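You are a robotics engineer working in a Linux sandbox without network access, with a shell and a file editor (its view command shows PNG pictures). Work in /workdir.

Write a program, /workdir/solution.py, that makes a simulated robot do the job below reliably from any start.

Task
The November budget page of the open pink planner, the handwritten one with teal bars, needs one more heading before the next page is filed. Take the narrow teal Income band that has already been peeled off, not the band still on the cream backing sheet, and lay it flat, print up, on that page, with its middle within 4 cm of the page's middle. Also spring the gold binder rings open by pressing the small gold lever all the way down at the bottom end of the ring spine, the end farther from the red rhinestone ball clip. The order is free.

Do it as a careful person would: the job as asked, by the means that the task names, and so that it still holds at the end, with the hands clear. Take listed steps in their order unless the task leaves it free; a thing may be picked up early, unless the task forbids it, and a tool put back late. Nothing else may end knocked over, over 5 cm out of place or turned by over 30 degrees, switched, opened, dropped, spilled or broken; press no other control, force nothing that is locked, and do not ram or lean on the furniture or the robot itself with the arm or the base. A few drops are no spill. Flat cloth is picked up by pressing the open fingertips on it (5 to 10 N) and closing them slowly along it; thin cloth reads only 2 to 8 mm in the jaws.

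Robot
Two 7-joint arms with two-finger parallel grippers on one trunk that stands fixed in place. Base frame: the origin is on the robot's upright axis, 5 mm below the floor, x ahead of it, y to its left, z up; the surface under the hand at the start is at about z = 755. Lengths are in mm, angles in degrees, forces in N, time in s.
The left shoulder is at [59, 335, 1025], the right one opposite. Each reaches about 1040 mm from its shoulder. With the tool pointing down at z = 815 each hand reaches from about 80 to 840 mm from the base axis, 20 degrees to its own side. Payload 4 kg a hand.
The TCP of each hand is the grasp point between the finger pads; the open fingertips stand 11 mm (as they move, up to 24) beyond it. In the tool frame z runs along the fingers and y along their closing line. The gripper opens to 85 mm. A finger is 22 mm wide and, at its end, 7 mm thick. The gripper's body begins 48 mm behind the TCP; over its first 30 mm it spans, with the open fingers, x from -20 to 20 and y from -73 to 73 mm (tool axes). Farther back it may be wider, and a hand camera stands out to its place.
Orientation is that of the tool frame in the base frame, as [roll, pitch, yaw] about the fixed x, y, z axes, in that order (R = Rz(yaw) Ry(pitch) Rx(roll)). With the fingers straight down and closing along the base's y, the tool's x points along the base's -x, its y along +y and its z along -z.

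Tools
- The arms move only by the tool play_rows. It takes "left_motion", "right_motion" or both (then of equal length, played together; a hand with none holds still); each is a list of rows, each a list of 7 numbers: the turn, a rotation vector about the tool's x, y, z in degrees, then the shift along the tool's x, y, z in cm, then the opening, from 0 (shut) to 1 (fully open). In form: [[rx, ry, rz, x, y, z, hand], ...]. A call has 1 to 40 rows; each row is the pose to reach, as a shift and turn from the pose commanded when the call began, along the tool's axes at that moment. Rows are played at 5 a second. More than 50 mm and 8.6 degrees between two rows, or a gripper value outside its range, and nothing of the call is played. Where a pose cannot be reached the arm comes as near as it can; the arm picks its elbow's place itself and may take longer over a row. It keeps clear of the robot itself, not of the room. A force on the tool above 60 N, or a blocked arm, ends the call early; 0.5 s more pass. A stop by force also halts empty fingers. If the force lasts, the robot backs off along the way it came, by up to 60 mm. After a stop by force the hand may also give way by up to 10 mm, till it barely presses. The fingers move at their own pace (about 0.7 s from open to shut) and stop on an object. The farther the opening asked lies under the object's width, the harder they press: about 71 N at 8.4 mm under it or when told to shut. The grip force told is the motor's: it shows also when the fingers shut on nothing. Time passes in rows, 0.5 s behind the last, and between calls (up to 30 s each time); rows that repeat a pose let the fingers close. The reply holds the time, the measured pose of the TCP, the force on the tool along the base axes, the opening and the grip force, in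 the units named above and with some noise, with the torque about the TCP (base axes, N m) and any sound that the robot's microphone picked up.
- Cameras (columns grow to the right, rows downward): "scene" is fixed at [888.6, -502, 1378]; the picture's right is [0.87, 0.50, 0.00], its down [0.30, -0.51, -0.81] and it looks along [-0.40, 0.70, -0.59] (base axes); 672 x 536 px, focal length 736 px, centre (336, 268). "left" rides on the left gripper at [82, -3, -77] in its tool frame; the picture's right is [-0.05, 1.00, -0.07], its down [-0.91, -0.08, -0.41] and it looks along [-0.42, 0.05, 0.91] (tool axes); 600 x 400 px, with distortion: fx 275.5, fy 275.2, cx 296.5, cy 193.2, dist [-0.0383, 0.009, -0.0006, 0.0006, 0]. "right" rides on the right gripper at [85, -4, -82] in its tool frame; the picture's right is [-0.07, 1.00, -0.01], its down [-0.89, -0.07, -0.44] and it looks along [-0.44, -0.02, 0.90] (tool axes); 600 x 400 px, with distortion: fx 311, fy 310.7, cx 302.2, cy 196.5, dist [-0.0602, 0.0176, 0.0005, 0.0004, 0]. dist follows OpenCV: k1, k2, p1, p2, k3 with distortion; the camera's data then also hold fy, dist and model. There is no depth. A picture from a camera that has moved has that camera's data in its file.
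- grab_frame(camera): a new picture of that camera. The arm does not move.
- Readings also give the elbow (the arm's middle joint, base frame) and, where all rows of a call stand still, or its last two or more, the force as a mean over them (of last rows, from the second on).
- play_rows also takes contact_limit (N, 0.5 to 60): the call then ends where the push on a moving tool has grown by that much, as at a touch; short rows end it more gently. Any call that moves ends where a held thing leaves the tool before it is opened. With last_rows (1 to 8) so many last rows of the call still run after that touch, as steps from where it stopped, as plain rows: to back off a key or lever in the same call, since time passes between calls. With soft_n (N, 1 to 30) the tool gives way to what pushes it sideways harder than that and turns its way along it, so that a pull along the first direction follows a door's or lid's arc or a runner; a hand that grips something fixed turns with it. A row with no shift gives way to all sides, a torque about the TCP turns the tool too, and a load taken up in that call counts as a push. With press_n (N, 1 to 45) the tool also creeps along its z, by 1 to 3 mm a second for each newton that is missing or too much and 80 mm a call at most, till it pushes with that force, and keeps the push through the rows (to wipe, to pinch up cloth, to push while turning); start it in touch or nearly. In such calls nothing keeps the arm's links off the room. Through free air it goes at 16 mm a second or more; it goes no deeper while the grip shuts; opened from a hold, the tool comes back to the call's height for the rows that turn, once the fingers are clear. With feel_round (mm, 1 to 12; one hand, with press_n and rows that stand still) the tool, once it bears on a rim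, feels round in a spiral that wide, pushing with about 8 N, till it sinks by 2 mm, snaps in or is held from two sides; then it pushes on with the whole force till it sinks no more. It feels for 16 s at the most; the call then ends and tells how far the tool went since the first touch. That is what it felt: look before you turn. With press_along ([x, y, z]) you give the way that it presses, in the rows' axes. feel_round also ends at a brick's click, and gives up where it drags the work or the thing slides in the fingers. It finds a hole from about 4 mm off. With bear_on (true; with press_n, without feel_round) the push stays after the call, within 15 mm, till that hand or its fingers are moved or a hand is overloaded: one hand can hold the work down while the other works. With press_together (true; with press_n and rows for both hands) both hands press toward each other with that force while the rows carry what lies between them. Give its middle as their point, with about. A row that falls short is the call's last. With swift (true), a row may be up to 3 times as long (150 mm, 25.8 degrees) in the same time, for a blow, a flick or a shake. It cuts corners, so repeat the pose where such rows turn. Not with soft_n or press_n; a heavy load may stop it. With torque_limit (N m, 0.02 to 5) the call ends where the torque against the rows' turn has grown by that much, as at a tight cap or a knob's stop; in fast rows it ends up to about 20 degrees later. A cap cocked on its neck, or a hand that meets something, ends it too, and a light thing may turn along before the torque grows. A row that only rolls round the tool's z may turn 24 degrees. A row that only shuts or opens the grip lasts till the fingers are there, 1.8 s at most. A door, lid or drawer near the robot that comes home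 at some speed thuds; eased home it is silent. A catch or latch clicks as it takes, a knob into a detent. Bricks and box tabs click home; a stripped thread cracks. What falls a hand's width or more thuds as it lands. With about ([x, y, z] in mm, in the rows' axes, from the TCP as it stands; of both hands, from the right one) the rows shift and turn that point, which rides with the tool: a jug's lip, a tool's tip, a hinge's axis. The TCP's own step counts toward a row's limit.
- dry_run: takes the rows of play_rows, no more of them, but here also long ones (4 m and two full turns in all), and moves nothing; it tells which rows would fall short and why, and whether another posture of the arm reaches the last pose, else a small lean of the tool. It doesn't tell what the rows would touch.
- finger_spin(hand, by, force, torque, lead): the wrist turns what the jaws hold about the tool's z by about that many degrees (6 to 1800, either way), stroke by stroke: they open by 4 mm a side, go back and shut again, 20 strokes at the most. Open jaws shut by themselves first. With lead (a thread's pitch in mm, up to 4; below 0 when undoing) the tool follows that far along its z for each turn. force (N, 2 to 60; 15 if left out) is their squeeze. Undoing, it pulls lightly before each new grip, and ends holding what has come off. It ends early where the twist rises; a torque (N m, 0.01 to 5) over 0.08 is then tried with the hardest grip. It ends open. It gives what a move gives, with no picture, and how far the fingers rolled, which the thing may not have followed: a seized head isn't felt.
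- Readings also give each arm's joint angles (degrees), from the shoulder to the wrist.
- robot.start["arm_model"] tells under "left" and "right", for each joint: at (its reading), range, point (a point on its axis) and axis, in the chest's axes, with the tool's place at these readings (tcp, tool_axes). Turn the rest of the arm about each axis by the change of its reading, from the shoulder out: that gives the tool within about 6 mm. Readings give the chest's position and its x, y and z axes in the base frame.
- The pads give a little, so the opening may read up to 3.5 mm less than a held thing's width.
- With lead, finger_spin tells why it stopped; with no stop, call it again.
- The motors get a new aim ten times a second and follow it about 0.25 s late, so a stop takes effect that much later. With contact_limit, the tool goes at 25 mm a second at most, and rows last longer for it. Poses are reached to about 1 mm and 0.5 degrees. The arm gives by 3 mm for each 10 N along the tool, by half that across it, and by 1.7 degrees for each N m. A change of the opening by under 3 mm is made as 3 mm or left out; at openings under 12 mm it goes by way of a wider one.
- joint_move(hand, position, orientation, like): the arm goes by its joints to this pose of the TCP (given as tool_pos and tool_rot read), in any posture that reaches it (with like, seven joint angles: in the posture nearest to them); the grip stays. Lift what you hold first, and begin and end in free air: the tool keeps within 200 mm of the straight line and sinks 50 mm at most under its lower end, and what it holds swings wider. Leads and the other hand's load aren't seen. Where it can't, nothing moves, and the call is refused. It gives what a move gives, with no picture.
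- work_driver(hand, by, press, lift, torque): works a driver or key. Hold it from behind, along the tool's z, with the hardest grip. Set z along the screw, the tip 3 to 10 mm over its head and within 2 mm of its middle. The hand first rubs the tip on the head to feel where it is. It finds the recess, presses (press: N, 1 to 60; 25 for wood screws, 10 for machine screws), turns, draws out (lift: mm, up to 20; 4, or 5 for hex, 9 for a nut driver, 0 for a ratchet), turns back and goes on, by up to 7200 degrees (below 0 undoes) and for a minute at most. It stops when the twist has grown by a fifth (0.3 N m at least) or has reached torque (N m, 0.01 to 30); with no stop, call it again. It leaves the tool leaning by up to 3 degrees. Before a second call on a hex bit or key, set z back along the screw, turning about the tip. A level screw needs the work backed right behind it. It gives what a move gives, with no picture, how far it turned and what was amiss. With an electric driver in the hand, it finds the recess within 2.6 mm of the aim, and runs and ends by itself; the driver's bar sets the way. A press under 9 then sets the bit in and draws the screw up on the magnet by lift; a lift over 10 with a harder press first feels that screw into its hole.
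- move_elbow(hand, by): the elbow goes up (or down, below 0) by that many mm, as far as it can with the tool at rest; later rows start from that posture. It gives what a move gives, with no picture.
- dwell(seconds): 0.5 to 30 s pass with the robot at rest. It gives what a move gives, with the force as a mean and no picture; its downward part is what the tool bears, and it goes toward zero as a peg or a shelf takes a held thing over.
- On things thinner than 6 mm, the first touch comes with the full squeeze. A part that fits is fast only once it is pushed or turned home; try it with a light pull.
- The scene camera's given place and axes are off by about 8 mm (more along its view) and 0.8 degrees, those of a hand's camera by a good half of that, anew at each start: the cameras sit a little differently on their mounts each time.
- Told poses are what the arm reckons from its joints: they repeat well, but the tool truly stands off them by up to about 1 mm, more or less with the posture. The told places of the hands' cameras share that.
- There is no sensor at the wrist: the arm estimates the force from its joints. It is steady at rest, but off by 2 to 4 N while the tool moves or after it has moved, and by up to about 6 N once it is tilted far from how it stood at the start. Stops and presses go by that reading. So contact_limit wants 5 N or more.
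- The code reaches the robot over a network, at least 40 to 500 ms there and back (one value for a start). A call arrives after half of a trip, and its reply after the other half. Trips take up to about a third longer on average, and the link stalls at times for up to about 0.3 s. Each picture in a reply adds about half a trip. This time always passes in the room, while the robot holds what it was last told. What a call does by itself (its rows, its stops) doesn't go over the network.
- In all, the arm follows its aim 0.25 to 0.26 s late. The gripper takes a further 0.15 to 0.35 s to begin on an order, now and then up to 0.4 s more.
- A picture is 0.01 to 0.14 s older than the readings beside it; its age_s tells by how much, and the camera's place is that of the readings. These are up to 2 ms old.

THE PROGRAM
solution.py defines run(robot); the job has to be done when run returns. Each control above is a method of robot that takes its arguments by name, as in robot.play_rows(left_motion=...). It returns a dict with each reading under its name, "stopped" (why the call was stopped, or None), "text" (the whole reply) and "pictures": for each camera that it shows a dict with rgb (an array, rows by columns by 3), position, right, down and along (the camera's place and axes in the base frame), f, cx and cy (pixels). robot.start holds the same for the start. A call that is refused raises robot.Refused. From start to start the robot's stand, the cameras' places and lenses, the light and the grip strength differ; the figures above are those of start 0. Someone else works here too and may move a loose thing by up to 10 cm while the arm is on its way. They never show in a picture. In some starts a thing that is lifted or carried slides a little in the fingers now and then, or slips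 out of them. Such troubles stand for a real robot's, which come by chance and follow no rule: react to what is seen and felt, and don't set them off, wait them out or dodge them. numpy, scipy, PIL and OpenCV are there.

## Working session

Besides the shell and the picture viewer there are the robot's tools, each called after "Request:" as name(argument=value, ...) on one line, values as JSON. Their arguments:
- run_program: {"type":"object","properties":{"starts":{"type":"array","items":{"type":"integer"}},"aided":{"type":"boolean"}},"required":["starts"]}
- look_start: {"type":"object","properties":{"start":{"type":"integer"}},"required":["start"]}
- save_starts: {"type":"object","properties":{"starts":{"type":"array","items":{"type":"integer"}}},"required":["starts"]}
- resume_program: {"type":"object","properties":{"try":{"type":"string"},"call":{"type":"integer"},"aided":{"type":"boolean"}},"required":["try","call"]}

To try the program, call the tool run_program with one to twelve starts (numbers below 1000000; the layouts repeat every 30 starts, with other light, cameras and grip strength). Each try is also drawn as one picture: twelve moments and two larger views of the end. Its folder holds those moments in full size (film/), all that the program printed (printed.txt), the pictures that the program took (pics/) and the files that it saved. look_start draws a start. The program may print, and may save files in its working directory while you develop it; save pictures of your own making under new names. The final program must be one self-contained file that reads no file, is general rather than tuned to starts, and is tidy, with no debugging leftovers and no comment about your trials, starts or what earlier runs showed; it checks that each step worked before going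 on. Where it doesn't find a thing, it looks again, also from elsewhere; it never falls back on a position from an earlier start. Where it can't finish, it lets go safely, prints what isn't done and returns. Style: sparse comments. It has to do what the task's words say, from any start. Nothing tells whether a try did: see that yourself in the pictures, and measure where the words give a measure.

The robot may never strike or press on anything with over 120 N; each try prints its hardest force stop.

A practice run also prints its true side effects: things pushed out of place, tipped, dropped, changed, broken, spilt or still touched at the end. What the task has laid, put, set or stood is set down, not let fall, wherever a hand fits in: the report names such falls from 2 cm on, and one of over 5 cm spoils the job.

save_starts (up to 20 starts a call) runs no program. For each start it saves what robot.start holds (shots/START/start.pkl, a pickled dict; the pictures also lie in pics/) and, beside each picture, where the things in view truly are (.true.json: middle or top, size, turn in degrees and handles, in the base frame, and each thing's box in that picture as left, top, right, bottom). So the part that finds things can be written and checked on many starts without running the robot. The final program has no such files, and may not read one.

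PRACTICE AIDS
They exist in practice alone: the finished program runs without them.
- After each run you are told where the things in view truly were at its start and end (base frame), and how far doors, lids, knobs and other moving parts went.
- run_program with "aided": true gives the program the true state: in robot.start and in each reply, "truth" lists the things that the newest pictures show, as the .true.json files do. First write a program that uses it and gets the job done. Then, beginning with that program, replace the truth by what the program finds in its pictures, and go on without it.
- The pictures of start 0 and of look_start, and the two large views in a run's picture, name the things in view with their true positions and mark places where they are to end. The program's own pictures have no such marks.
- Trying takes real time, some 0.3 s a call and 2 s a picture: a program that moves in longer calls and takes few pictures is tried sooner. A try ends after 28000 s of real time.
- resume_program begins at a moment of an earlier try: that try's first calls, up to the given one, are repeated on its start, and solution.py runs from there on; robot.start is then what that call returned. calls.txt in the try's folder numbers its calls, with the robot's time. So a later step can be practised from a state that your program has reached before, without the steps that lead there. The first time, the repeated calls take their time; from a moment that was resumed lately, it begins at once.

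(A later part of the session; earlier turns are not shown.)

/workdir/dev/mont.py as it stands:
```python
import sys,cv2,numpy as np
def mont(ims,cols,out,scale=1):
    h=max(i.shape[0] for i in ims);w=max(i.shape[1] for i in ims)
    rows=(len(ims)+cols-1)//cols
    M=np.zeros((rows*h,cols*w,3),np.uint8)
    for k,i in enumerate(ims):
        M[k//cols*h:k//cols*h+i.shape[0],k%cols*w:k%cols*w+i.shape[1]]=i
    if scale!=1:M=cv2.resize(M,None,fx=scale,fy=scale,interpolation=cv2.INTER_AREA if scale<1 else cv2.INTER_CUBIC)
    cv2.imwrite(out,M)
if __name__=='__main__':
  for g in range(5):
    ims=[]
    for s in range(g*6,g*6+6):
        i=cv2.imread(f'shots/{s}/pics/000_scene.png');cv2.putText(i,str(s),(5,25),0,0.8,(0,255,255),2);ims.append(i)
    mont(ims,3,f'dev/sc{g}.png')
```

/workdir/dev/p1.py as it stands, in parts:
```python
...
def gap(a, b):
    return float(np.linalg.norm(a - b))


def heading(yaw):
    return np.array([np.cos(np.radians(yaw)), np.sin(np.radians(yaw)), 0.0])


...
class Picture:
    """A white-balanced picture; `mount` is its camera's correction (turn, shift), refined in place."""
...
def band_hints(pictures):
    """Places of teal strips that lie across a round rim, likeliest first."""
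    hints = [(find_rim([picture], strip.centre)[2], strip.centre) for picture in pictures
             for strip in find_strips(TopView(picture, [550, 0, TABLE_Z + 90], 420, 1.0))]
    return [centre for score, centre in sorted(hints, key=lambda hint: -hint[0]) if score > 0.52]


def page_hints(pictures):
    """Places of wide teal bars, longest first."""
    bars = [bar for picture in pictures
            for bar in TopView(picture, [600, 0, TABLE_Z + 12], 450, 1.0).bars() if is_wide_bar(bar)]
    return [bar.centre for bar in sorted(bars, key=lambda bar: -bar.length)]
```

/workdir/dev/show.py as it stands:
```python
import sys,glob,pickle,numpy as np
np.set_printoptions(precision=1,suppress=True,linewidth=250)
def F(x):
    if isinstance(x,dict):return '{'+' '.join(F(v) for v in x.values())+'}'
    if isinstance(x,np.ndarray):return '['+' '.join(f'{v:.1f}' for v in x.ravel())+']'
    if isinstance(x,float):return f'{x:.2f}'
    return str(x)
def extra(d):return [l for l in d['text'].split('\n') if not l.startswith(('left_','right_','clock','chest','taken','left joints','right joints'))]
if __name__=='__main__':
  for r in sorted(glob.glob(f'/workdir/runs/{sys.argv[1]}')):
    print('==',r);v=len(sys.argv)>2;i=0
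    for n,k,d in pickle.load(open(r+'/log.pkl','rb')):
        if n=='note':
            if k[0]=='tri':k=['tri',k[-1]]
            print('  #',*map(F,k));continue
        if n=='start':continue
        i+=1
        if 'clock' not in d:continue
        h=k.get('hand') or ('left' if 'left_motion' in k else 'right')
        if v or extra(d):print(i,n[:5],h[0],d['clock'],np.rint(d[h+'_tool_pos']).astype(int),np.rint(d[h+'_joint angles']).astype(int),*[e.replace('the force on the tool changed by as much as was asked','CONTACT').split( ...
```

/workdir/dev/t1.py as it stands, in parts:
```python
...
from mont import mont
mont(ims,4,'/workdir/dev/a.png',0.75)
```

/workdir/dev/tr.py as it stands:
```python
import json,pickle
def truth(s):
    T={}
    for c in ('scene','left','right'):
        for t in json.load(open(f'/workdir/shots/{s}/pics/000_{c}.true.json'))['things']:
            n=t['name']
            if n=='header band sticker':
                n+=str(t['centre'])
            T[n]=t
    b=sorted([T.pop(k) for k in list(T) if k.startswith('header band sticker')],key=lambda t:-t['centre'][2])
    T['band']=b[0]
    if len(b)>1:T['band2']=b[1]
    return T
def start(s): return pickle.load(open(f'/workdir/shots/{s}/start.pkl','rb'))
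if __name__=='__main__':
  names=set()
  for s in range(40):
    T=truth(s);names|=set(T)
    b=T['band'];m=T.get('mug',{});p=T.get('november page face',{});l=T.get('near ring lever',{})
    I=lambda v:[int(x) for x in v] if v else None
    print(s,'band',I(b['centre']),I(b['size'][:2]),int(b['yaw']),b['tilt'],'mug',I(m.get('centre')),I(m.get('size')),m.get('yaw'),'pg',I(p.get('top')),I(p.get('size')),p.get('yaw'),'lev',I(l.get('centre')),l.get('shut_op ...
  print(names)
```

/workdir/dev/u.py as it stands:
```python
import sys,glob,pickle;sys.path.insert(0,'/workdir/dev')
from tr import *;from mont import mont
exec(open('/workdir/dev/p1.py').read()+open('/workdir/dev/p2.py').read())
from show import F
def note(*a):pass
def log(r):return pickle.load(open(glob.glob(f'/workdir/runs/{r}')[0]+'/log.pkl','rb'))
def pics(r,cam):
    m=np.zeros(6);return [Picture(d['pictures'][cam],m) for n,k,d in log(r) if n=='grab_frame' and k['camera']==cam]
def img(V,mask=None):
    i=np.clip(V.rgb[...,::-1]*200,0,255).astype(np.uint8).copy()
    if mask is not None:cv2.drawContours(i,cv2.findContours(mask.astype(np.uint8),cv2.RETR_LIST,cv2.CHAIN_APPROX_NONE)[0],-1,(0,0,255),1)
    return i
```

Request:
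run_program(starts=[510000,621301,733233,84004,95105,106206,217307,328408,439528,540613])

```text
start 510000: the program ran to its end; ended at 117 s after 58 calls; force stops 0; side effects: none; picture: runs/013_start510000/film.png
truly, at the start (base frame, mm): header band sticker middle [420.0, 87.0, 851.0], turned -88.0 degrees; november page face top [717.0, 117.0, 770.0], turned -57.0 degrees; near ring lever middle [670.0, -12.0, 766.0], turned to 0.0 degrees (shut 0.0, open 27.0); point key middle [543.0, 369.0, 770.0], slid to -0.0 (shut 0.0, open 2.0); equals key middle [552.0, 348.0, 770.0], slid to -0.0 (shut 0.0, open 2.0); header band sticker middle [516.0, -80.0, 755.0], turned -84.0 degrees; header backing sheet middle [526.0, -80.0, 755.0], turned -84.0 degrees; double zero key middle [535.0, 391.0, 770.0], slid to -0.0 (shut 0.0, open 2.0); three key middle [563.0, 377.0, 770.0], slid to -0.0 (shut 0.0, open 2.0); plus key middle [572.0, 356.0, 770.0], slid to -0.0 (shut 0.0, open 2.0); two key middle [555.0, 399.0, 770.0], slid to -0.0 (shut 0.0, open 2.0); zero key middle [526.0, 413.0, 770.0], slid to -0.0 (shut 0.0, open 2.0); six key middle [583.0, 385.0, 770.0], slid to -0.0 (shut 0.0, open 2.0); minus key middle [592.0, 364.0, 770.0], slid to -0.0 (shut 0.0, open 2.0); one key middle [546.0, 421.0, 770.0], slid to -0.0 (shut 0.0, open 2.0); five key middle [575.0, 407.0, 770.0], slid to -0.0 (shut 0.0, open 2.0)
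truly, at the end (base frame, mm): header band sticker middle [719.0, 120.0, 770.0], turned -60.0 degrees; november page face top [717.0, 117.0, 770.0], turned -57.0 degrees; near ring lever middle [670.0, -12.0, 762.0], turned to 27.0 degrees (shut 0.0, open 27.0); equals key middle [552.0, 348.0, 770.0], slid to -0.0 (shut 0.0, open 2.0); point key middle [543.0, 369.0, 770.0], slid to -0.0 (shut 0.0, open 2.0); plus key middle [572.0, 356.0, 770.0], slid to -0.0 (shut 0.0, open 2.0); double zero key middle [535.0, 391.0, 770.0], slid to -0.0 (shut 0.0, open 2.0); three key middle [563.0, 377.0, 770.0], slid to -0.0 (shut 0.0, open 2.0); two key middle [555.0, 399.0, 770.0], slid to -0.0 (shut 0.0, open 2.0); minus key middle [592.0, 364.0, 770.0], slid to -0.0 (shut 0.0, open 2.0); zero key middle [526.0, 413.0, 770.0], slid to -0.0 (shut 0.0, open 2.0); six key middle [583.0, 385.0, 770.0], slid to -0.0 (shut 0.0, open 2.0); washi tape roll middle [569.0, -283.0, 764.0], turned -72.0 degrees; five key middle [575.0, 407.0, 770.0], slid to -0.0 (shut 0.0, open 2.0); one key middle [546.0, 421.0, 770.0], slid to -0.0 (shut 0.0, open 2.0); times key middle [612.0, 372.0, 770.0], slid to -0.0 (shut 0.0, open 2.0)
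truly, parts that move: near ring lever turns from 0 (shut) to 27 (open) degrees: 0 at the start, 0 to 27 on the way, 27 at the end; point key slides from 0 (shut) to 2 (open) mm: -0 at the start, -0 to -0 on the way, -0 at the end; equals key slides from 0 (shut) to 2 (open) mm: -0 at the start, -0 to -0 on the way, -0 at the end; double zero key slides from 0 (shut) to 2 (open) mm: -0 at the start, -0 to -0 on the way, -0 at the end; three key slides from 0 (shut) to 2 (open) mm: -0 at the start, -0 to -0 on the way, -0 at the end; plus key slides from 0 (shut) to 2 (open) mm: -0 at the start, -0 to -0 on the way, -0 at the end; two key slides from 0 (shut) to 2 (open) mm: -0 at the start, -0 to -0 on the way, -0 at the end; zero key slides from 0 (shut) to 2 (open) mm: -0 at the start, -0 to -0 on the way, -0 at the end
Done: opening the rings
Done: laying the band on the page
Done: clearing the hands

start 621301: the program ran to its end; ended at 110 s after 58 calls; force stops 0; side effects: none; picture: runs/013_start621301/film.png
truly, at the start (base frame, mm): header band sticker middle [456.0, 80.0, 857.0], turned -84.0 degrees; november page face top [750.0, 130.0, 773.0], turned -53.0 degrees; near ring lever middle [713.0, -2.0, 769.0], turned to 0.0 degrees (shut 0.0, open 27.0); plus key middle [497.0, 360.0, 772.0], slid to -0.0 (shut 0.0, open 2.0); equals key middle [477.0, 366.0, 772.0], slid to -0.0 (shut 0.0, open 2.0); minus key middle [518.0, 353.0, 772.0], slid to -0.0 (shut 0.0, open 2.0); times key middle [538.0, 347.0, 772.0], slid to -0.0 (shut 0.0, open 2.0); divide key middle [559.0, 340.0, 772.0], slid to -0.0 (shut 0.0, open 2.0); three key middle [504.0, 382.0, 772.0], slid to -0.0 (shut 0.0, open 2.0); point key middle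 [484.0, 389.0, 772.0], slid to -0.0 (shut 0.0, open 2.0); six key middle [525.0, 376.0, 772.0], slid to -0.0 (shut 0.0, open 2.0); nine key middle [545.0, 369.0, 772.0], slid to -0.0 (shut 0.0, open 2.0); percent key middle [566.0, 363.0, 772.0], slid to -0.0 (shut 0.0, open 2.0); two key middle [511.0, 405.0, 772.0], slid to -0.0 (shut 0.0, open 2.0); double zero key middle [491.0, 411.0, 772.0], slid to -0.0 (shut 0.0, open 2.0); five key middle [532.0, 398.0, 772.0], slid to -0.0 (shut 0.0, open 2.0)
truly, at the end (base frame, mm): header band sticker middle [752.0, 130.0, 773.0], turned -55.0 degrees; november page face top [750.0, 130.0, 773.0], turned -53.0 degrees; near ring lever middle [712.0, -2.0, 764.0], turned to 27.0 degrees (shut 0.0, open 27.0); minus key middle [518.0, 353.0, 772.0], slid to -0.0 (shut 0.0, open 2.0); times key middle [538.0, 347.0, 772.0], slid to -0.0 (shut 0.0, open 2.0); plus key middle [497.0, 360.0, 772.0], slid to -0.0 (shut 0.0, open 2.0); divide key middle [559.0, 340.0, 772.0], slid to -0.0 (shut 0.0, open 2.0); six key middle [525.0, 376.0, 772.0], slid to -0.0 (shut 0.0, open 2.0); nine key middle [545.0, 369.0, 772.0], slid to -0.0 (shut 0.0, open 2.0); three key middle [504.0, 382.0, 772.0], slid to -0.0 (shut 0.0, open 2.0); percent key middle [566.0, 363.0, 772.0], slid to -0.0 (shut 0.0, open 2.0); equals key middle [477.0, 366.0, 772.0], slid to -0.0 (shut 0.0, open 2.0); five key middle [532.0, 398.0, 772.0], slid to -0.0 (shut 0.0, open 2.0); point key middle [484.0, 389.0, 772.0], slid to -0.0 (shut 0.0, open 2.0); eight key middle [552.0, 392.0, 772.0], slid to -0.0 (shut 0.0, open 2.0); two key middle [511.0, 405.0, 772.0], slid to -0.0 (shut 0.0, open 2.0)
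truly, parts that move: near ring lever turns from 0 (shut) to 27 (open) degrees: 0 at the start, 0 to 27 on the way, 27 at the end; plus key slides from 0 (shut) to 2 (open) mm: -0 at the start, -0 to -0 on the way, -0 at the end; equals key slides from 0 (shut) to 2 (open) mm: -0 at the start, -0 to -0 on the way, -0 at the end; minus key slides from 0 (shut) to 2 (open) mm: -0 at the start, -0 to -0 on the way, -0 at the end; times key slides from 0 (shut) to 2 (open) mm: -0 at the start, -0 to -0 on the way, -0 at the end; divide key slides from 0 (shut) to 2 (open) mm: -0 at the start, -0 to -0 on the way, -0 at the end; three key slides from 0 (shut) to 2 (open) mm: -0 at the start, -0 to -0 on the way, -0 at the end; point key slides from 0 (shut) to 2 (open) mm: -0 at the start, -0 to -0 on the way, -0 at the end
Done: opening the rings
Done: laying the band on the page
Done: clearing the hands

start 733233: the program ran to its end; ended at 104 s after 58 calls; force stops 0; side effects: none; picture: runs/013_start733233/film.png
truly, at the start (base frame, mm): header band sticker middle [428.0, 84.0, 846.0], turned -92.0 degrees; november page face top [726.0, 93.0, 772.0], turned -61.0 degrees; near ring lever middle [670.0, -32.0, 767.0], turned to 0.0 degrees (shut 0.0, open 27.0); divide key middle [538.0, 307.0, 771.0], slid to -0.0 (shut 0.0, open 2.0); times key middle [527.0, 325.0, 771.0], slid to -0.0 (shut 0.0, open 2.0); percent key middle [558.0, 319.0, 771.0], slid to -0.0 (shut 0.0, open 2.0); minus key middle [516.0, 343.0, 771.0], slid to -0.0 (shut 0.0, open 2.0); mug middle [427.0, 57.0, 801.0], turned -92.0 degrees; nine key middle [547.0, 338.0, 771.0], slid to -0.0 (shut 0.0, open 2.0); off key middle [578.0, 332.0, 771.0],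 slid to -0.0 (shut 0.0, open 2.0); six key middle [536.0, 356.0, 771.0], slid to -0.0 (shut 0.0, open 2.0); plus key middle [505.0, 362.0, 771.0], slid to -0.0 (shut 0.0, open 2.0); eight key middle [567.0, 350.0, 771.0], slid to -0.0 (shut 0.0, open 2.0); calculator middle [556.0, 346.0, 763.0], turned -148.0 degrees; three key middle [525.0, 374.0, 771.0], slid to -0.0 (shut 0.0, open 2.0); washi tape roll middle [586.0, -308.0, 765.0], turned -80.0 degrees
truly, at the end (base frame, mm): header band sticker middle [729.0, 89.0, 772.0], turned -64.0 degrees; november page face top [726.0, 93.0, 772.0], turned -61.0 degrees; near ring lever middle [670.0, -33.0, 763.0], turned to 27.0 degrees (shut 0.0, open 27.0); times key middle [527.0, 325.0, 771.0], slid to -0.0 (shut 0.0, open 2.0); minus key middle [516.0, 343.0, 771.0], slid to -0.0 (shut 0.0, open 2.0); nine key middle [547.0, 338.0, 771.0], slid to -0.0 (shut 0.0, open 2.0); divide key middle [538.0, 307.0, 771.0], slid to -0.0 (shut 0.0, open 2.0); six key middle [536.0, 356.0, 771.0], slid to -0.0 (shut 0.0, open 2.0); plus key middle [505.0, 362.0, 771.0], slid to -0.0 (shut 0.0, open 2.0); percent key middle [558.0, 319.0, 771.0], slid to -0.0 (shut 0.0, open 2.0); three key middle [525.0, 374.0, 771.0], slid to -0.0 (shut 0.0, open 2.0); eight key middle [567.0, 350.0, 771.0], slid to -0.0 (shut 0.0, open 2.0); five key middle [556.0, 368.0, 771.0], slid to -0.0 (shut 0.0, open 2.0); equals key middle [493.0, 380.0, 771.0], slid to -0.0 (shut 0.0, open 2.0); off key middle [578.0, 332.0, 771.0], slid to -0.0 (shut 0.0, open 2.0); two key middle [545.0, 386.0, 771.0], slid to -0.0 (shut 0.0, open 2.0)
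truly, parts that move: near ring lever turns from 0 (shut) to 27 (open) degrees: 0 at the start, 0 to 27 on the way, 27 at the end; divide key slides from 0 (shut) to 2 (open) mm: -0 at the start, -0 to -0 on the way, -0 at the end; times key slides from 0 (shut) to 2 (open) mm: -0 at the start, -0 to -0 on the way, -0 at the end; percent key slides from 0 (shut) to 2 (open) mm: -0 at the start, -0 to -0 on the way, -0 at the end; minus key slides from 0 (shut) to 2 (open) mm: -0 at the start, -0 to -0 on the way, -0 at the end; nine key slides from 0 (shut) to 2 (open) mm: -0 at the start, -0 to -0 on the way, -0 at the end; off key slides from 0 (shut) to 2 (open) mm: -0 at the start, -0 to -0 on the way, -0 at the end; six key slides from 0 (shut) to 2 (open) mm: -0 at the start, -0 to -0 on the way, -0 at the end
Done: opening the rings
Done: laying the band on the page
Done: clearing the hands

start 84004: the program ran to its end; ended at 115 s after 58 calls; force stops 0; side effects: none; picture: runs/013_start84004/film.png
truly, at the start (base frame, mm): header band sticker middle [448.0, 129.0, 831.0], turned -86.0 degrees; november page face top [743.0, 170.0, 756.0], turned -55.0 degrees; near ring lever middle [701.0, 39.0, 752.0], turned to 0.0 degrees (shut 0.0, open 27.0); washi tape roll middle [634.0, -200.0, 750.0], turned -91.0 degrees; times key middle [525.0, 398.0, 756.0], slid to -0.0 (shut 0.0, open 2.0); divide key middle [546.0, 392.0, 756.0], slid to -0.0 (shut 0.0, open 2.0); minus key middle [504.0, 403.0, 756.0], slid to -0.0 (shut 0.0, open 2.0); header band sticker middle [549.0, -34.0, 741.0], turned -82.0 degrees; nine key middle [531.0, 420.0, 756.0], slid to -0.0 (shut 0.0, open 2.0); percent key middle [552.0, 415.0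, 756.0], slid to -0.0 (shut 0.0, open 2.0); plus key middle [484.0, 409.0, 756.0], slid to -0.0 (shut 0.0, open 2.0); header backing sheet middle [559.0, -34.0, 741.0], turned -82.0 degrees; six key middle [511.0, 426.0, 756.0], slid to -0.0 (shut 0.0, open 2.0); washi tape roll middle [619.0, -253.0, 749.0], turned -41.0 degrees; three key middle [490.0, 432.0, 756.0], slid to -0.0 (shut 0.0, open 2.0); equals key middle [463.0, 415.0, 756.0], slid to -0.0 (shut 0.0, open 2.0)
truly, at the end (base frame, mm): header band sticker middle [742.0, 168.0, 756.0], turned -57.0 degrees; november page face top [743.0, 170.0, 756.0], turned -55.0 degrees; near ring lever middle [701.0, 39.0, 748.0], turned to 27.0 degrees (shut 0.0, open 27.0); divide key middle [546.0, 392.0, 756.0], slid to -0.0 (shut 0.0, open 2.0); times key middle [525.0, 398.0, 756.0], slid to -0.0 (shut 0.0, open 2.0); minus key middle [504.0, 403.0, 756.0], slid to -0.0 (shut 0.0, open 2.0); plus key middle [484.0, 409.0, 756.0], slid to -0.0 (shut 0.0, open 2.0); percent key middle [552.0, 415.0, 756.0], slid to -0.0 (shut 0.0, open 2.0); nine key middle [531.0, 420.0, 756.0], slid to -0.0 (shut 0.0, open 2.0); six key middle [511.0, 426.0, 756.0], slid to -0.0 (shut 0.0, open 2.0); equals key middle [463.0, 415.0, 756.0], slid to -0.0 (shut 0.0, open 2.0); three key middle [490.0, 432.0, 756.0], slid to -0.0 (shut 0.0, open 2.0); eight key middle [538.0, 443.0, 756.0], slid to -0.0 (shut 0.0, open 2.0); five key middle [517.0, 449.0, 756.0], slid to -0.0 (shut 0.0, open 2.0); point key middle [469.0, 438.0, 756.0], slid to -0.0 (shut 0.0, open 2.0); calculator middle [532.0, 432.0, 748.0], turned -106.0 degrees
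truly, parts that move: near ring lever turns from 0 (shut) to 27 (open) degrees: 0 at the start, 0 to 27 on the way, 27 at the end; times key slides from 0 (shut) to 2 (open) mm: -0 at the start, -0 to -0 on the way, -0 at the end; divide key slides from 0 (shut) to 2 (open) mm: -0 at the start, -0 to -0 on the way, -0 at the end; minus key slides from 0 (shut) to 2 (open) mm: -0 at the start, -0 to -0 on the way, -0 at the end; nine key slides from 0 (shut) to 2 (open) mm: -0 at the start, -0 to -0 on the way, -0 at the end; percent key slides from 0 (shut) to 2 (open) mm: -0 at the start, -0 to -0 on the way, -0 at the end; plus key slides from 0 (shut) to 2 (open) mm: -0 at the start, -0 to -0 on the way, -0 at the end; six key slides from 0 (shut) to 2 (open) mm: -0 at the start, -0 to -0 on the way, -0 at the end
Done: opening the rings
Done: laying the band on the page
Done: clearing the hands

start 95105: the program ran to its end; ended at 113 s after 58 calls; force stops 0; side effects: none; picture: runs/013_start95105/film.png
truly, at the start (base frame, mm): header band sticker middle [490.0, 8.0, 855.0], turned -80.0 degrees; november page face top [803.0, 59.0, 775.0], turned -56.0 degrees; near ring lever middle [759.0, -71.0, 770.0], turned to 0.0 degrees (shut 0.0, open 27.0); point key middle [594.0, 274.0, 774.0], slid to -0.0 (shut 0.0, open 2.0); double zero key middle [586.0, 296.0, 774.0], slid to -0.0 (shut 0.0, open 2.0); equals key middle [602.0, 251.0, 774.0], slid to -0.0 (shut 0.0, open 2.0); zero key middle [579.0, 318.0, 774.0], slid to -0.0 (shut 0.0, open 2.0); three key middle [614.0, 281.0, 774.0], slid to -0.0 (shut 0.0, open 2.0); two key middle [607.0, 303.0, 774.0], slid to -0.0 (shut 0.0, open 2.0); plus key middle [622.0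, 258.0, 774.0], slid to -0.0 (shut 0.0, open 2.0); header band sticker middle [609.0, -143.0, 760.0], turned -76.0 degrees; one key middle [599.0, 325.0, 774.0], slid to -0.0 (shut 0.0, open 2.0); header backing sheet middle [619.0, -142.0, 760.0], turned -76.0 degrees; six key middle [635.0, 288.0, 774.0], slid to -0.0 (shut 0.0, open 2.0); five key middle [627.0, 310.0, 774.0], slid to -0.0 (shut 0.0, open 2.0); minus key middle [642.0, 265.0, 774.0], slid to -0.0 (shut 0.0, open 2.0)
truly, at the end (base frame, mm): header band sticker middle [807.0, 59.0, 775.0], turned -55.0 degrees; november page face top [803.0, 59.0, 775.0], turned -56.0 degrees; near ring lever middle [758.0, -71.0, 766.0], turned to 27.0 degrees (shut 0.0, open 27.0); zero key middle [579.0, 318.0, 774.0], slid to -0.0 (shut 0.0, open 2.0); double zero key middle [586.0, 296.0, 774.0], slid to -0.0 (shut 0.0, open 2.0); one key middle [599.0, 325.0, 774.0], slid to -0.0 (shut 0.0, open 2.0); two key middle [607.0, 303.0, 774.0], slid to -0.0 (shut 0.0, open 2.0); point key middle [594.0, 274.0, 774.0], slid to -0.0 (shut 0.0, open 2.0); four key middle [619.0, 332.0, 774.0], slid to -0.0 (shut 0.0, open 2.0); three key middle [614.0, 281.0, 774.0], slid to -0.0 (shut 0.0, open 2.0); five key middle [627.0, 310.0, 774.0], slid to -0.0 (shut 0.0, open 2.0); equals key middle [602.0, 251.0, 774.0], slid to -0.0 (shut 0.0, open 2.0); seven key middle [640.0, 339.0, 774.0], slid to -0.0 (shut 0.0, open 2.0); six key middle [635.0, 288.0, 774.0], slid to -0.0 (shut 0.0, open 2.0); plus key middle [622.0, 258.0, 774.0], slid to -0.0 (shut 0.0, open 2.0); eight key middle [647.0, 317.0, 774.0], slid to -0.0 (shut 0.0, open 2.0)
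truly, parts that move: near ring lever turns from 0 (shut) to 27 (open) degrees: 0 at the start, 0 to 27 on the way, 27 at the end; point key slides from 0 (shut) to 2 (open) mm: -0 at the start, -0 to -0 on the way, -0 at the end; double zero key slides from 0 (shut) to 2 (open) mm: -0 at the start, -0 to -0 on the way, -0 at the end; equals key slides from 0 (shut) to 2 (open) mm: -0 at the start, -0 to -0 on the way, -0 at the end; zero key slides from 0 (shut) to 2 (open) mm: -0 at the start, -0 to -0 on the way, -0 at the end; three key slides from 0 (shut) to 2 (open) mm: -0 at the start, -0 to -0 on the way, -0 at the end; two key slides from 0 (shut) to 2 (open) mm: -0 at the start, -0 to -0 on the way, -0 at the end; plus key slides from 0 (shut) to 2 (open) mm: -0 at the start, -0 to -0 on the way, -0 at the end
Done: opening the rings
Done: laying the band on the page
Done: clearing the hands

start 106206: the program ran to its end; ended at 100 s after 58 calls; force stops 0; side effects: none; picture: runs/013_start106206/film.png
truly, at the start (base frame, mm): header band sticker middle [441.0, 31.0, 852.0], turned -94.0 degrees; november page face top [739.0, 33.0, 769.0], turned -63.0 degrees; near ring lever middle [680.0, -91.0, 764.0], turned to 0.0 degrees (shut 0.0, open 27.0); header band sticker middle [520.0, -144.0, 754.0], turned -90.0 degrees; header backing sheet middle [530.0, -145.0, 753.0], turned -90.0 degrees; zero key middle [597.0, 257.0, 768.0], slid to -0.0 (shut 0.0, open 2.0); double zero key middle [615.0, 243.0, 768.0], slid to -0.0 (shut 0.0, open 2.0); one key middle [610.0, 274.0, 768.0], slid to -0.0 (shut 0.0, open 2.0); two key middle [628.0, 259.0, 768.0], slid to -0.0 (shut 0.0, open 2.0); point key middle [633.0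, 228.0, 768.0], slid to -0.0 (shut 0.0, open 2.0); four key middle [624.0, 291.0, 768.0], slid to -0.0 (shut 0.0, open 2.0); three key middle [647.0, 244.0, 768.0], slid to -0.0 (shut 0.0, open 2.0); five key middle [642.0, 276.0, 768.0], slid to -0.0 (shut 0.0, open 2.0); equals key middle [651.0, 213.0, 768.0], slid to -0.0 (shut 0.0, open 2.0); washi tape roll middle [574.0, -350.0, 762.0], turned -81.0 degrees; seven key middle [637.0, 307.0, 768.0], slid to -0.0 (shut 0.0, open 2.0)
truly, at the end (base frame, mm): header band sticker middle [742.0, 29.0, 769.0], turned -65.0 degrees; november page face top [739.0, 33.0, 769.0], turned -63.0 degrees; near ring lever middle [680.0, -92.0, 760.0], turned to 27.0 degrees (shut 0.0, open 27.0); washi tape roll middle [574.0, -350.0, 762.0], turned -81.0 degrees; washi tape roll middle [568.0, -401.0, 762.0], turned -31.0 degrees; patterned tray middle [598.0, -378.0, 760.0], turned -50.0 degrees; washi tape roll middle [631.0, -360.0, 763.0], turned 69.0 degrees; double zero key middle [615.0, 243.0, 768.0], slid to -0.0 (shut 0.0, open 2.0); washi tape roll middle [619.0, -410.0, 762.0], turned 19.0 degrees; point key middle [633.0, 228.0, 768.0], slid to -0.0 (shut 0.0, open 2.0); three key middle [647.0, 244.0, 768.0], slid to -0.0 (shut 0.0, open 2.0); six key middle [660.0, 261.0, 768.0], slid to -0.0 (shut 0.0, open 2.0); calculator middle [663.0, 283.0, 760.0], turned -39.0 degrees; equals key middle [651.0, 213.0, 768.0], slid to -0.0 (shut 0.0, open 2.0); plus key middle [665.0, 229.0, 768.0], slid to -0.0 (shut 0.0, open 2.0); minus key middle [678.0, 246.0, 768.0], slid to -0.0 (shut 0.0, open 2.0)
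truly, parts that move: near ring lever turns from 0 (shut) to 27 (open) degrees: 0 at the start, 0 to 27 on the way, 27 at the end; zero key slides from 0 (shut) to 2 (open) mm: -0 at the start, -0 to -0 on the way, -0 at the end; double zero key slides from 0 (shut) to 2 (open) mm: -0 at the start, -0 to -0 on the way, -0 at the end; one key slides from 0 (shut) to 2 (open) mm: -0 at the start, -0 to -0 on the way, -0 at the end; two key slides from 0 (shut) to 2 (open) mm: -0 at the start, -0 to -0 on the way, -0 at the end; point key slides from 0 (shut) to 2 (open) mm: -0 at the start, -0 to -0 on the way, -0 at the end; four key slides from 0 (shut) to 2 (open) mm: -0 at the start, -0 to -0 on the way, -0 at the end; three key slides from 0 (shut) to 2 (open) mm: -0 at the start, -0 to -0 on the way, -0 at the end
Done: opening the rings
Done: laying the band on the page
Done: clearing the hands

start 217307: the program ran to its end; ended at 96 s after 58 calls; force stops 0; side effects: none; picture: runs/013_start217307/film.png
truly, at the start (base frame, mm): header band sticker middle [528.0, 61.0, 851.0], turned -95.0 degrees; november page face top [826.0, 57.0, 775.0], turned -64.0 degrees; near ring lever middle [765.0, -66.0, 770.0], turned to 0.0 degrees (shut 0.0, open 27.0); header band sticker middle [604.0, -116.0, 760.0], turned -91.0 degrees; header backing sheet middle [614.0, -117.0, 759.0], turned -91.0 degrees; mug middle [526.0, 34.0, 805.0], turned -95.0 degrees; washi tape roll middle [669.0, -303.0, 769.0], turned -120.0 degrees; washi tape roll middle [627.0, -344.0, 769.0], turned -70.0 degrees; patterned tray middle [670.0, -346.0, 766.0], turned -89.0 degrees; washi tape roll middle [665.0, -388.0, 768.0], turned -20.0 degrees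; washi tape roll middle [712.0, -353.0, 768.0], turned 30.0 degrees; zero key middle [684.0, 318.0, 774.0], slid to -0.0 (shut 0.0, open 2.0); double zero key middle [700.0, 301.0, 774.0], slid to -0.0 (shut 0.0, open 2.0); point key middle [716.0, 284.0, 774.0], slid to -0.0 (shut 0.0, open 2.0); one key middle [699.0, 333.0, 774.0], slid to -0.0 (shut 0.0, open 2.0); two key middle [716.0, 316.0, 774.0], slid to -0.0 (shut 0.0, open 2.0)
truly, at the end (base frame, mm): header band sticker middle [827.0, 57.0, 775.0], turned -67.0 degrees; november page face top [826.0, 57.0, 775.0], turned -64.0 degrees; near ring lever middle [765.0, -66.0, 766.0], turned to 27.0 degrees (shut 0.0, open 27.0); washi tape roll middle [627.0, -344.0, 769.0], turned -70.0 degrees; washi tape roll middle [669.0, -303.0, 769.0], turned -120.0 degrees; patterned tray middle [670.0, -346.0, 766.0], turned -89.0 degrees; washi tape roll middle [665.0, -388.0, 768.0], turned -20.0 degrees; washi tape roll middle [712.0, -353.0, 768.0], turned 30.0 degrees; equals key middle [732.0, 267.0, 774.0], slid to -0.0 (shut 0.0, open 2.0); plus key middle [748.0, 282.0, 774.0], slid to -0.0 (shut 0.0, open 2.0); calculator middle [753.0, 335.0, 766.0], turned -46.0 degrees; header band sticker middle [604.0, -116.0, 760.0], turned -91.0 degrees; minus key middle [763.0, 297.0, 774.0], slid to -0.0 (shut 0.0, open 2.0); header backing sheet middle [614.0, -117.0, 759.0], turned -91.0 degrees; times key middle [779.0, 312.0, 774.0], slid to -0.0 (shut 0.0, open 2.0); mug middle [526.0, 34.0, 805.0], turned -95.0 degrees
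truly, parts that move: near ring lever turns from 0 (shut) to 27 (open) degrees: 0 at the start, 0 to 27 on the way, 27 at the end; zero key slides from 0 (shut) to 2 (open) mm: -0 at the start, -0 to -0 on the way, -0 at the end; double zero key slides from 0 (shut) to 2 (open) mm: -0 at the start, -0 to -0 on the way, -0 at the end; point key slides from 0 (shut) to 2 (open) mm: -0 at the start, -0 to -0 on the way, -0 at the end; one key slides from 0 (shut) to 2 (open) mm: -0 at the start, -0 to -0 on the way, -0 at the end; two key slides from 0 (shut) to 2 (open) mm: -0 at the start, -0 to -0 on the way, -0 at the end; leaf strip first bend turns from -100 (shut) to 150 (open) degrees: 14.9 at the start, 14.9 to 14.9 on the way, 14.9 at the end; november budget page turns from 0 (shut) to 180 (open) degrees: -0.4 at the start, -0.4 to -0.4 on the way, -0.4 at the end
Done: opening the rings
Done: laying the band on the page
Done: clearing the hands

start 328408: the program ran to its end; ended at 135 s after 76 calls; force stops 0; side effects: none; picture: runs/013_start328408/film.png
truly, at the start (base frame, mm): header band sticker middle [430.0, 75.0, 837.0], turned -77.0 degrees; november page face top [737.0, 138.0, 756.0], turned -55.0 degrees; near ring lever middle [695.0, 8.0, 752.0], turned to 0.0 degrees (shut 0.0, open 27.0); header band sticker middle [556.0, -70.0, 741.0], turned -73.0 degrees; header backing sheet middle [566.0, -68.0, 741.0], turned -73.0 degrees; mug middle [443.0, 71.0, 789.0], turned -86.0 degrees; washi tape roll middle [612.0, -288.0, 750.0], turned -90.0 degrees; equals key middle [511.0, 413.0, 755.0], slid to -0.0 (shut 0.0, open 2.0); plus key middle [533.0, 410.0, 755.0], slid to -0.0 (shut 0.0, open 2.0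); minus key middle [554.0, 408.0, 755.0], slid to -0.0 (shut 0.0, open 2.0); patterned tray middle [634.0, -323.0, 747.0], turned -59.0 degrees; washi tape roll middle [597.0, -342.0, 749.0], turned -40.0 degrees; times key middle [575.0, 405.0, 755.0], slid to -0.0 (shut 0.0, open 2.0); washi tape roll middle [673.0, -309.0, 750.0], turned 60.0 degrees; leaf sticker strip middle [767.0, -15.0, 757.0], turned -45.0 degrees; point key middle [514.0, 437.0, 755.0], slid to -0.0 (shut 0.0, open 2.0)
truly, at the end (base frame, mm): header band sticker middle [738.0, 139.0, 756.0], turned -59.0 degrees; november page face top [738.0, 138.0, 756.0], turned -55.0 degrees; near ring lever middle [694.0, 8.0, 747.0], turned to 27.0 degrees (shut 0.0, open 27.0); washi tape roll middle [597.0, -342.0, 749.0], turned -40.0 degrees; washi tape roll middle [612.0, -288.0, 750.0], turned -90.0 degrees; patterned tray middle [634.0, -323.0, 747.0], turned -59.0 degrees; washi tape roll middle [650.0, -361.0, 750.0], turned 10.0 degrees; washi tape roll middle [673.0, -309.0, 750.0], turned 60.0 degrees; oak leaf sticker middle [692.0, 226.0, 744.0], turned -55.0 degrees; bill stub middle [555.0, -530.0, 741.0], turned -103.0 degrees; mug middle [443.0, 71.0, 789.0], turned -86.0 degrees; pen cap middle [753.0, 357.0, 747.0], turned 4.0 degrees; felt pen middle [751.0, 412.0, 745.0], turned 4.0 degrees; november budget page edge middle [717.0, 160.0, 755.0], turned to 0.0 degrees (shut -50.0, open 50.0); october budget page edge middle [717.0, 160.0, 755.0], turned to -0.1 degrees (shut -50.0, open 50.0); bill stub middle [682.0, -528.0, 741.0], turned -95.0 degrees
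truly, parts that move: near ring lever turns from 0 (shut) to 27 (open) degrees: 0 at the start, 0 to 27 on the way, 27 at the end; equals key slides from 0 (shut) to 2 (open) mm: -0 at the start, -0 to -0 on the way, -0 at the end; plus key slides from 0 (shut) to 2 (open) mm: -0 at the start, -0 to -0 on the way, -0 at the end; minus key slides from 0 (shut) to 2 (open) mm: -0 at the start, -0 to -0 on the way, -0 at the end; times key slides from 0 (shut) to 2 (open) mm: -0 at the start, -0 to -0 on the way, -0 at the end; point key slides from 0 (shut) to 2 (open) mm: -0 at the start, -0 to -0 on the way, -0 at the end; november budget page edge turns from -50 (shut) to 50 (open) degrees: 0 at the start, 0 to 0 on the way, 0 at the end; october budget page edge turns from -50 (shut) to 50 (open) degrees: -0.1 at the start, -0.1 to -0.1 on the way, -0.1 at the end
Done: opening the rings
Done: laying the band on the page
Done: clearing the hands

start 439528: the program ran to its end; ended at 133 s after 76 calls; force stops 0; side effects: none; picture: runs/013_start439528/film.png
truly, at the start (base frame, mm): header band sticker middle [430.0, 75.0, 837.0], turned -77.0 degrees; november page face top [737.0, 138.0, 756.0], turned -55.0 degrees; near ring lever middle [695.0, 8.0, 752.0], turned to 0.0 degrees (shut 0.0, open 27.0); equals key middle [511.0, 413.0, 755.0], slid to -0.0 (shut 0.0, open 2.0); plus key middle [533.0, 410.0, 755.0], slid to -0.0 (shut 0.0, open 2.0); mug middle [443.0, 71.0, 789.0], turned -86.0 degrees; minus key middle [554.0, 408.0, 755.0], slid to -0.0 (shut 0.0, open 2.0); times key middle [575.0, 405.0, 755.0], slid to -0.0 (shut 0.0, open 2.0); point key middle [514.0, 437.0, 755.0], slid to -0.0 (shut 0.0, open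 2.0); three key middle [536.0, 434.0, 755.0], slid to -0.0 (shut 0.0, open 2.0); six key middle [557.0, 431.0, 755.0], slid to -0.0 (shut 0.0, open 2.0); divide key middle [597.0, 402.0, 755.0], slid to -0.0 (shut 0.0, open 2.0); nine key middle [578.0, 428.0, 755.0], slid to -0.0 (shut 0.0, open 2.0); double zero key middle [517.0, 460.0, 755.0], slid to -0.0 (shut 0.0, open 2.0); two key middle [539.0, 457.0, 755.0], slid to -0.0 (shut 0.0, open 2.0); percent key middle [600.0, 425.0, 755.0], slid to -0.0 (shut 0.0, open 2.0)
truly, at the end (base frame, mm): header band sticker middle [738.0, 138.0, 756.0], turned -57.0 degrees; november page face top [738.0, 138.0, 756.0], turned -55.0 degrees; near ring lever middle [694.0, 8.0, 747.0], turned to 27.0 degrees (shut 0.0, open 27.0); plus key middle [533.0, 410.0, 755.0], slid to -0.0 (shut 0.0, open 2.0); equals key middle [511.0, 413.0, 755.0], slid to -0.0 (shut 0.0, open 2.0); minus key middle [554.0, 408.0, 755.0], slid to -0.0 (shut 0.0, open 2.0); times key middle [575.0, 405.0, 755.0], slid to -0.0 (shut 0.0, open 2.0); washi tape roll middle [597.0, -342.0, 749.0], turned -40.0 degrees; divide key middle [597.0, 402.0, 755.0], slid to -0.0 (shut 0.0, open 2.0); three key middle [536.0, 434.0, 755.0], slid to -0.0 (shut 0.0, open 2.0); point key middle [514.0, 437.0, 755.0], slid to -0.0 (shut 0.0, open 2.0); six key middle [557.0, 431.0, 755.0], slid to -0.0 (shut 0.0, open 2.0); washi tape roll middle [612.0, -288.0, 750.0], turned -90.0 degrees; nine key middle [578.0, 428.0, 755.0], slid to -0.0 (shut 0.0, open 2.0); percent key middle [600.0, 425.0, 755.0], slid to -0.0 (shut 0.0, open 2.0); two key middle [539.0, 457.0, 755.0], slid to -0.0 (shut 0.0, open 2.0)
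truly, parts that move: near ring lever turns from 0 (shut) to 27 (open) degrees: 0 at the start, 0 to 27 on the way, 27 at the end; equals key slides from 0 (shut) to 2 (open) mm: -0 at the start, -0 to -0 on the way, -0 at the end; plus key slides from 0 (shut) to 2 (open) mm: -0 at the start, -0 to -0 on the way, -0 at the end; minus key slides from 0 (shut) to 2 (open) mm: -0 at the start, -0 to -0 on the way, -0 at the end; times key slides from 0 (shut) to 2 (open) mm: -0 at the start, -0 to -0 on the way, -0 at the end; point key slides from 0 (shut) to 2 (open) mm: -0 at the start, -0 to -0 on the way, -0 at the end; three key slides from 0 (shut) to 2 (open) mm: -0 at the start, -0 to -0 on the way, -0 at the end; six key slides from 0 (shut) to 2 (open) mm: -0 at the start, -0 to -0 on the way, -0 at the end
Done: opening the rings
Done: laying the band on the page
Done: clearing the hands

start 540613: the program ran to its end; ended at 97 s after 58 calls; force stops 0; side effects: none; picture: runs/013_start540613/film.png
truly, at the start (base frame, mm): header band sticker middle [472.0, -17.0, 844.0], turned -80.0 degrees; november page face top [784.0, -12.0, 760.0], turned -64.0 degrees; near ring lever middle [722.0, -134.0, 755.0], turned to 0.0 degrees (shut 0.0, open 27.0); zero key middle [623.0, 201.0, 759.0], slid to -0.0 (shut 0.0, open 2.0); double zero key middle [638.0, 183.0, 759.0], slid to -0.0 (shut 0.0, open 2.0); one key middle [639.0, 215.0, 759.0], slid to -0.0 (shut 0.0, open 2.0); point key middle [653.0, 165.0, 759.0], slid to -0.0 (shut 0.0, open 2.0); two key middle [654.0, 197.0, 759.0], slid to -0.0 (shut 0.0, open 2.0); mug middle [483.0, -33.0, 794.0], turned -95.0 degrees; equals key middle [668.0, 147.0, 759.0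], slid to -0.0 (shut 0.0, open 2.0); three key middle [670.0, 179.0, 759.0], slid to -0.0 (shut 0.0, open 2.0); four key middle [655.0, 229.0, 759.0], slid to -0.0 (shut 0.0, open 2.0); five key middle [671.0, 211.0, 759.0], slid to -0.0 (shut 0.0, open 2.0); plus key middle [685.0, 161.0, 759.0], slid to -0.0 (shut 0.0, open 2.0); six key middle [686.0, 193.0, 759.0], slid to -0.0 (shut 0.0, open 2.0); seven key middle [672.0, 243.0, 759.0], slid to -0.0 (shut 0.0, open 2.0)
truly, at the end (base frame, mm): header band sticker middle [786.0, -14.0, 760.0], turned -67.0 degrees; november page face top [784.0, -12.0, 760.0], turned -64.0 degrees; near ring lever middle [721.0, -135.0, 751.0], turned to 27.0 degrees (shut 0.0, open 27.0); washi tape roll middle [602.0, -365.0, 753.0], turned -102.0 degrees; washi tape roll middle [576.0, -417.0, 753.0], turned -52.0 degrees; patterned tray middle [616.0, -405.0, 750.0], turned -71.0 degrees; budget sticker middle [635.0, 393.0, 745.0], turned -83.0 degrees; washi tape roll middle [658.0, -399.0, 753.0], turned 48.0 degrees; zero key middle [623.0, 201.0, 759.0], slid to -0.0 (shut 0.0, open 2.0); one key middle [639.0, 215.0, 759.0], slid to -0.0 (shut 0.0, open 2.0); washi tape roll middle [625.0, -446.0, 753.0], turned -2.0 degrees; four key middle [655.0, 229.0, 759.0], slid to -0.0 (shut 0.0, open 2.0); seven key middle [672.0, 243.0, 759.0], slid to -0.0 (shut 0.0, open 2.0); budget sticker middle [628.0, 445.0, 745.0], turned -83.0 degrees; clear key middle [688.0, 257.0, 759.0], slid to -0.0 (shut 0.0, open 2.0); double zero key middle [638.0, 183.0, 759.0], slid to -0.0 (shut 0.0, open 2.0)
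truly, parts that move: near ring lever turns from 0 (shut) to 27 (open) degrees: 0 at the start, 0 to 27 on the way, 27 at the end; zero key slides from 0 (shut) to 2 (open) mm: -0 at the start, -0 to -0 on the way, -0 at the end; double zero key slides from 0 (shut) to 2 (open) mm: -0 at the start, -0 to -0 on the way, -0 at the end; one key slides from 0 (shut) to 2 (open) mm: -0 at the start, -0 to -0 on the way, -0 at the end; point key slides from 0 (shut) to 2 (open) mm: -0 at the start, -0 to -0 on the way, -0 at the end; two key slides from 0 (shut) to 2 (open) mm: -0 at the start, -0 to -0 on the way, -0 at the end; equals key slides from 0 (shut) to 2 (open) mm: -0 at the start, -0 to -0 on the way, -0 at the end; three key slides from 0 (shut) to 2 (open) mm: -0 at the start, -0 to -0 on the way, -0 at the end
Done: opening the rings
Done: laying the band on the page
Done: clearing the hands
```

```bash
cd /workdir; python3 - <<'E'
import sys,glob;sys.path.insert(0,'dev')
from mont import *
ims=[]
for r in sorted(glob.glob('runs/013_*')):
    i=cv2.imread(sorted(glob.glob(r+'/pics/*left.png'))[-1])[40:290,100:400].copy()
    cv2.putText(i,r.split('start')[-1],(5,240),0,0.5,(0,0,255),1);ims.append(i)
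mont(ims,4,'dev/a.png',1.1)
E
cd dev; python3 - <<'E'
from u import *
bad=0;none=[]
for s in range(40):
    st=start(s);T=truth(s);P=[Picture(d,np.zeros(6)) for d in st['pictures'].values()]
    b=band_hints(P);p=page_hints(P)
    eb=gap(b[0][:2],np.array(T['band']['centre'][:2])) if b else None
    pg=T['november page face'];foot=np.array(pg['top'])-80*heading(pg['yaw']+90)
    ep=gap(p[0][:2],foot[:2]) if p else None
    if eb is None or ep is None:none.append((s,eb,ep))
    elif eb>60 or ep>60:print('far',s,eb,ep)
print('no first hint:',none)
E
```

```text
far 21 70.17493721559536 10.752756652353956
no first hint: []
```

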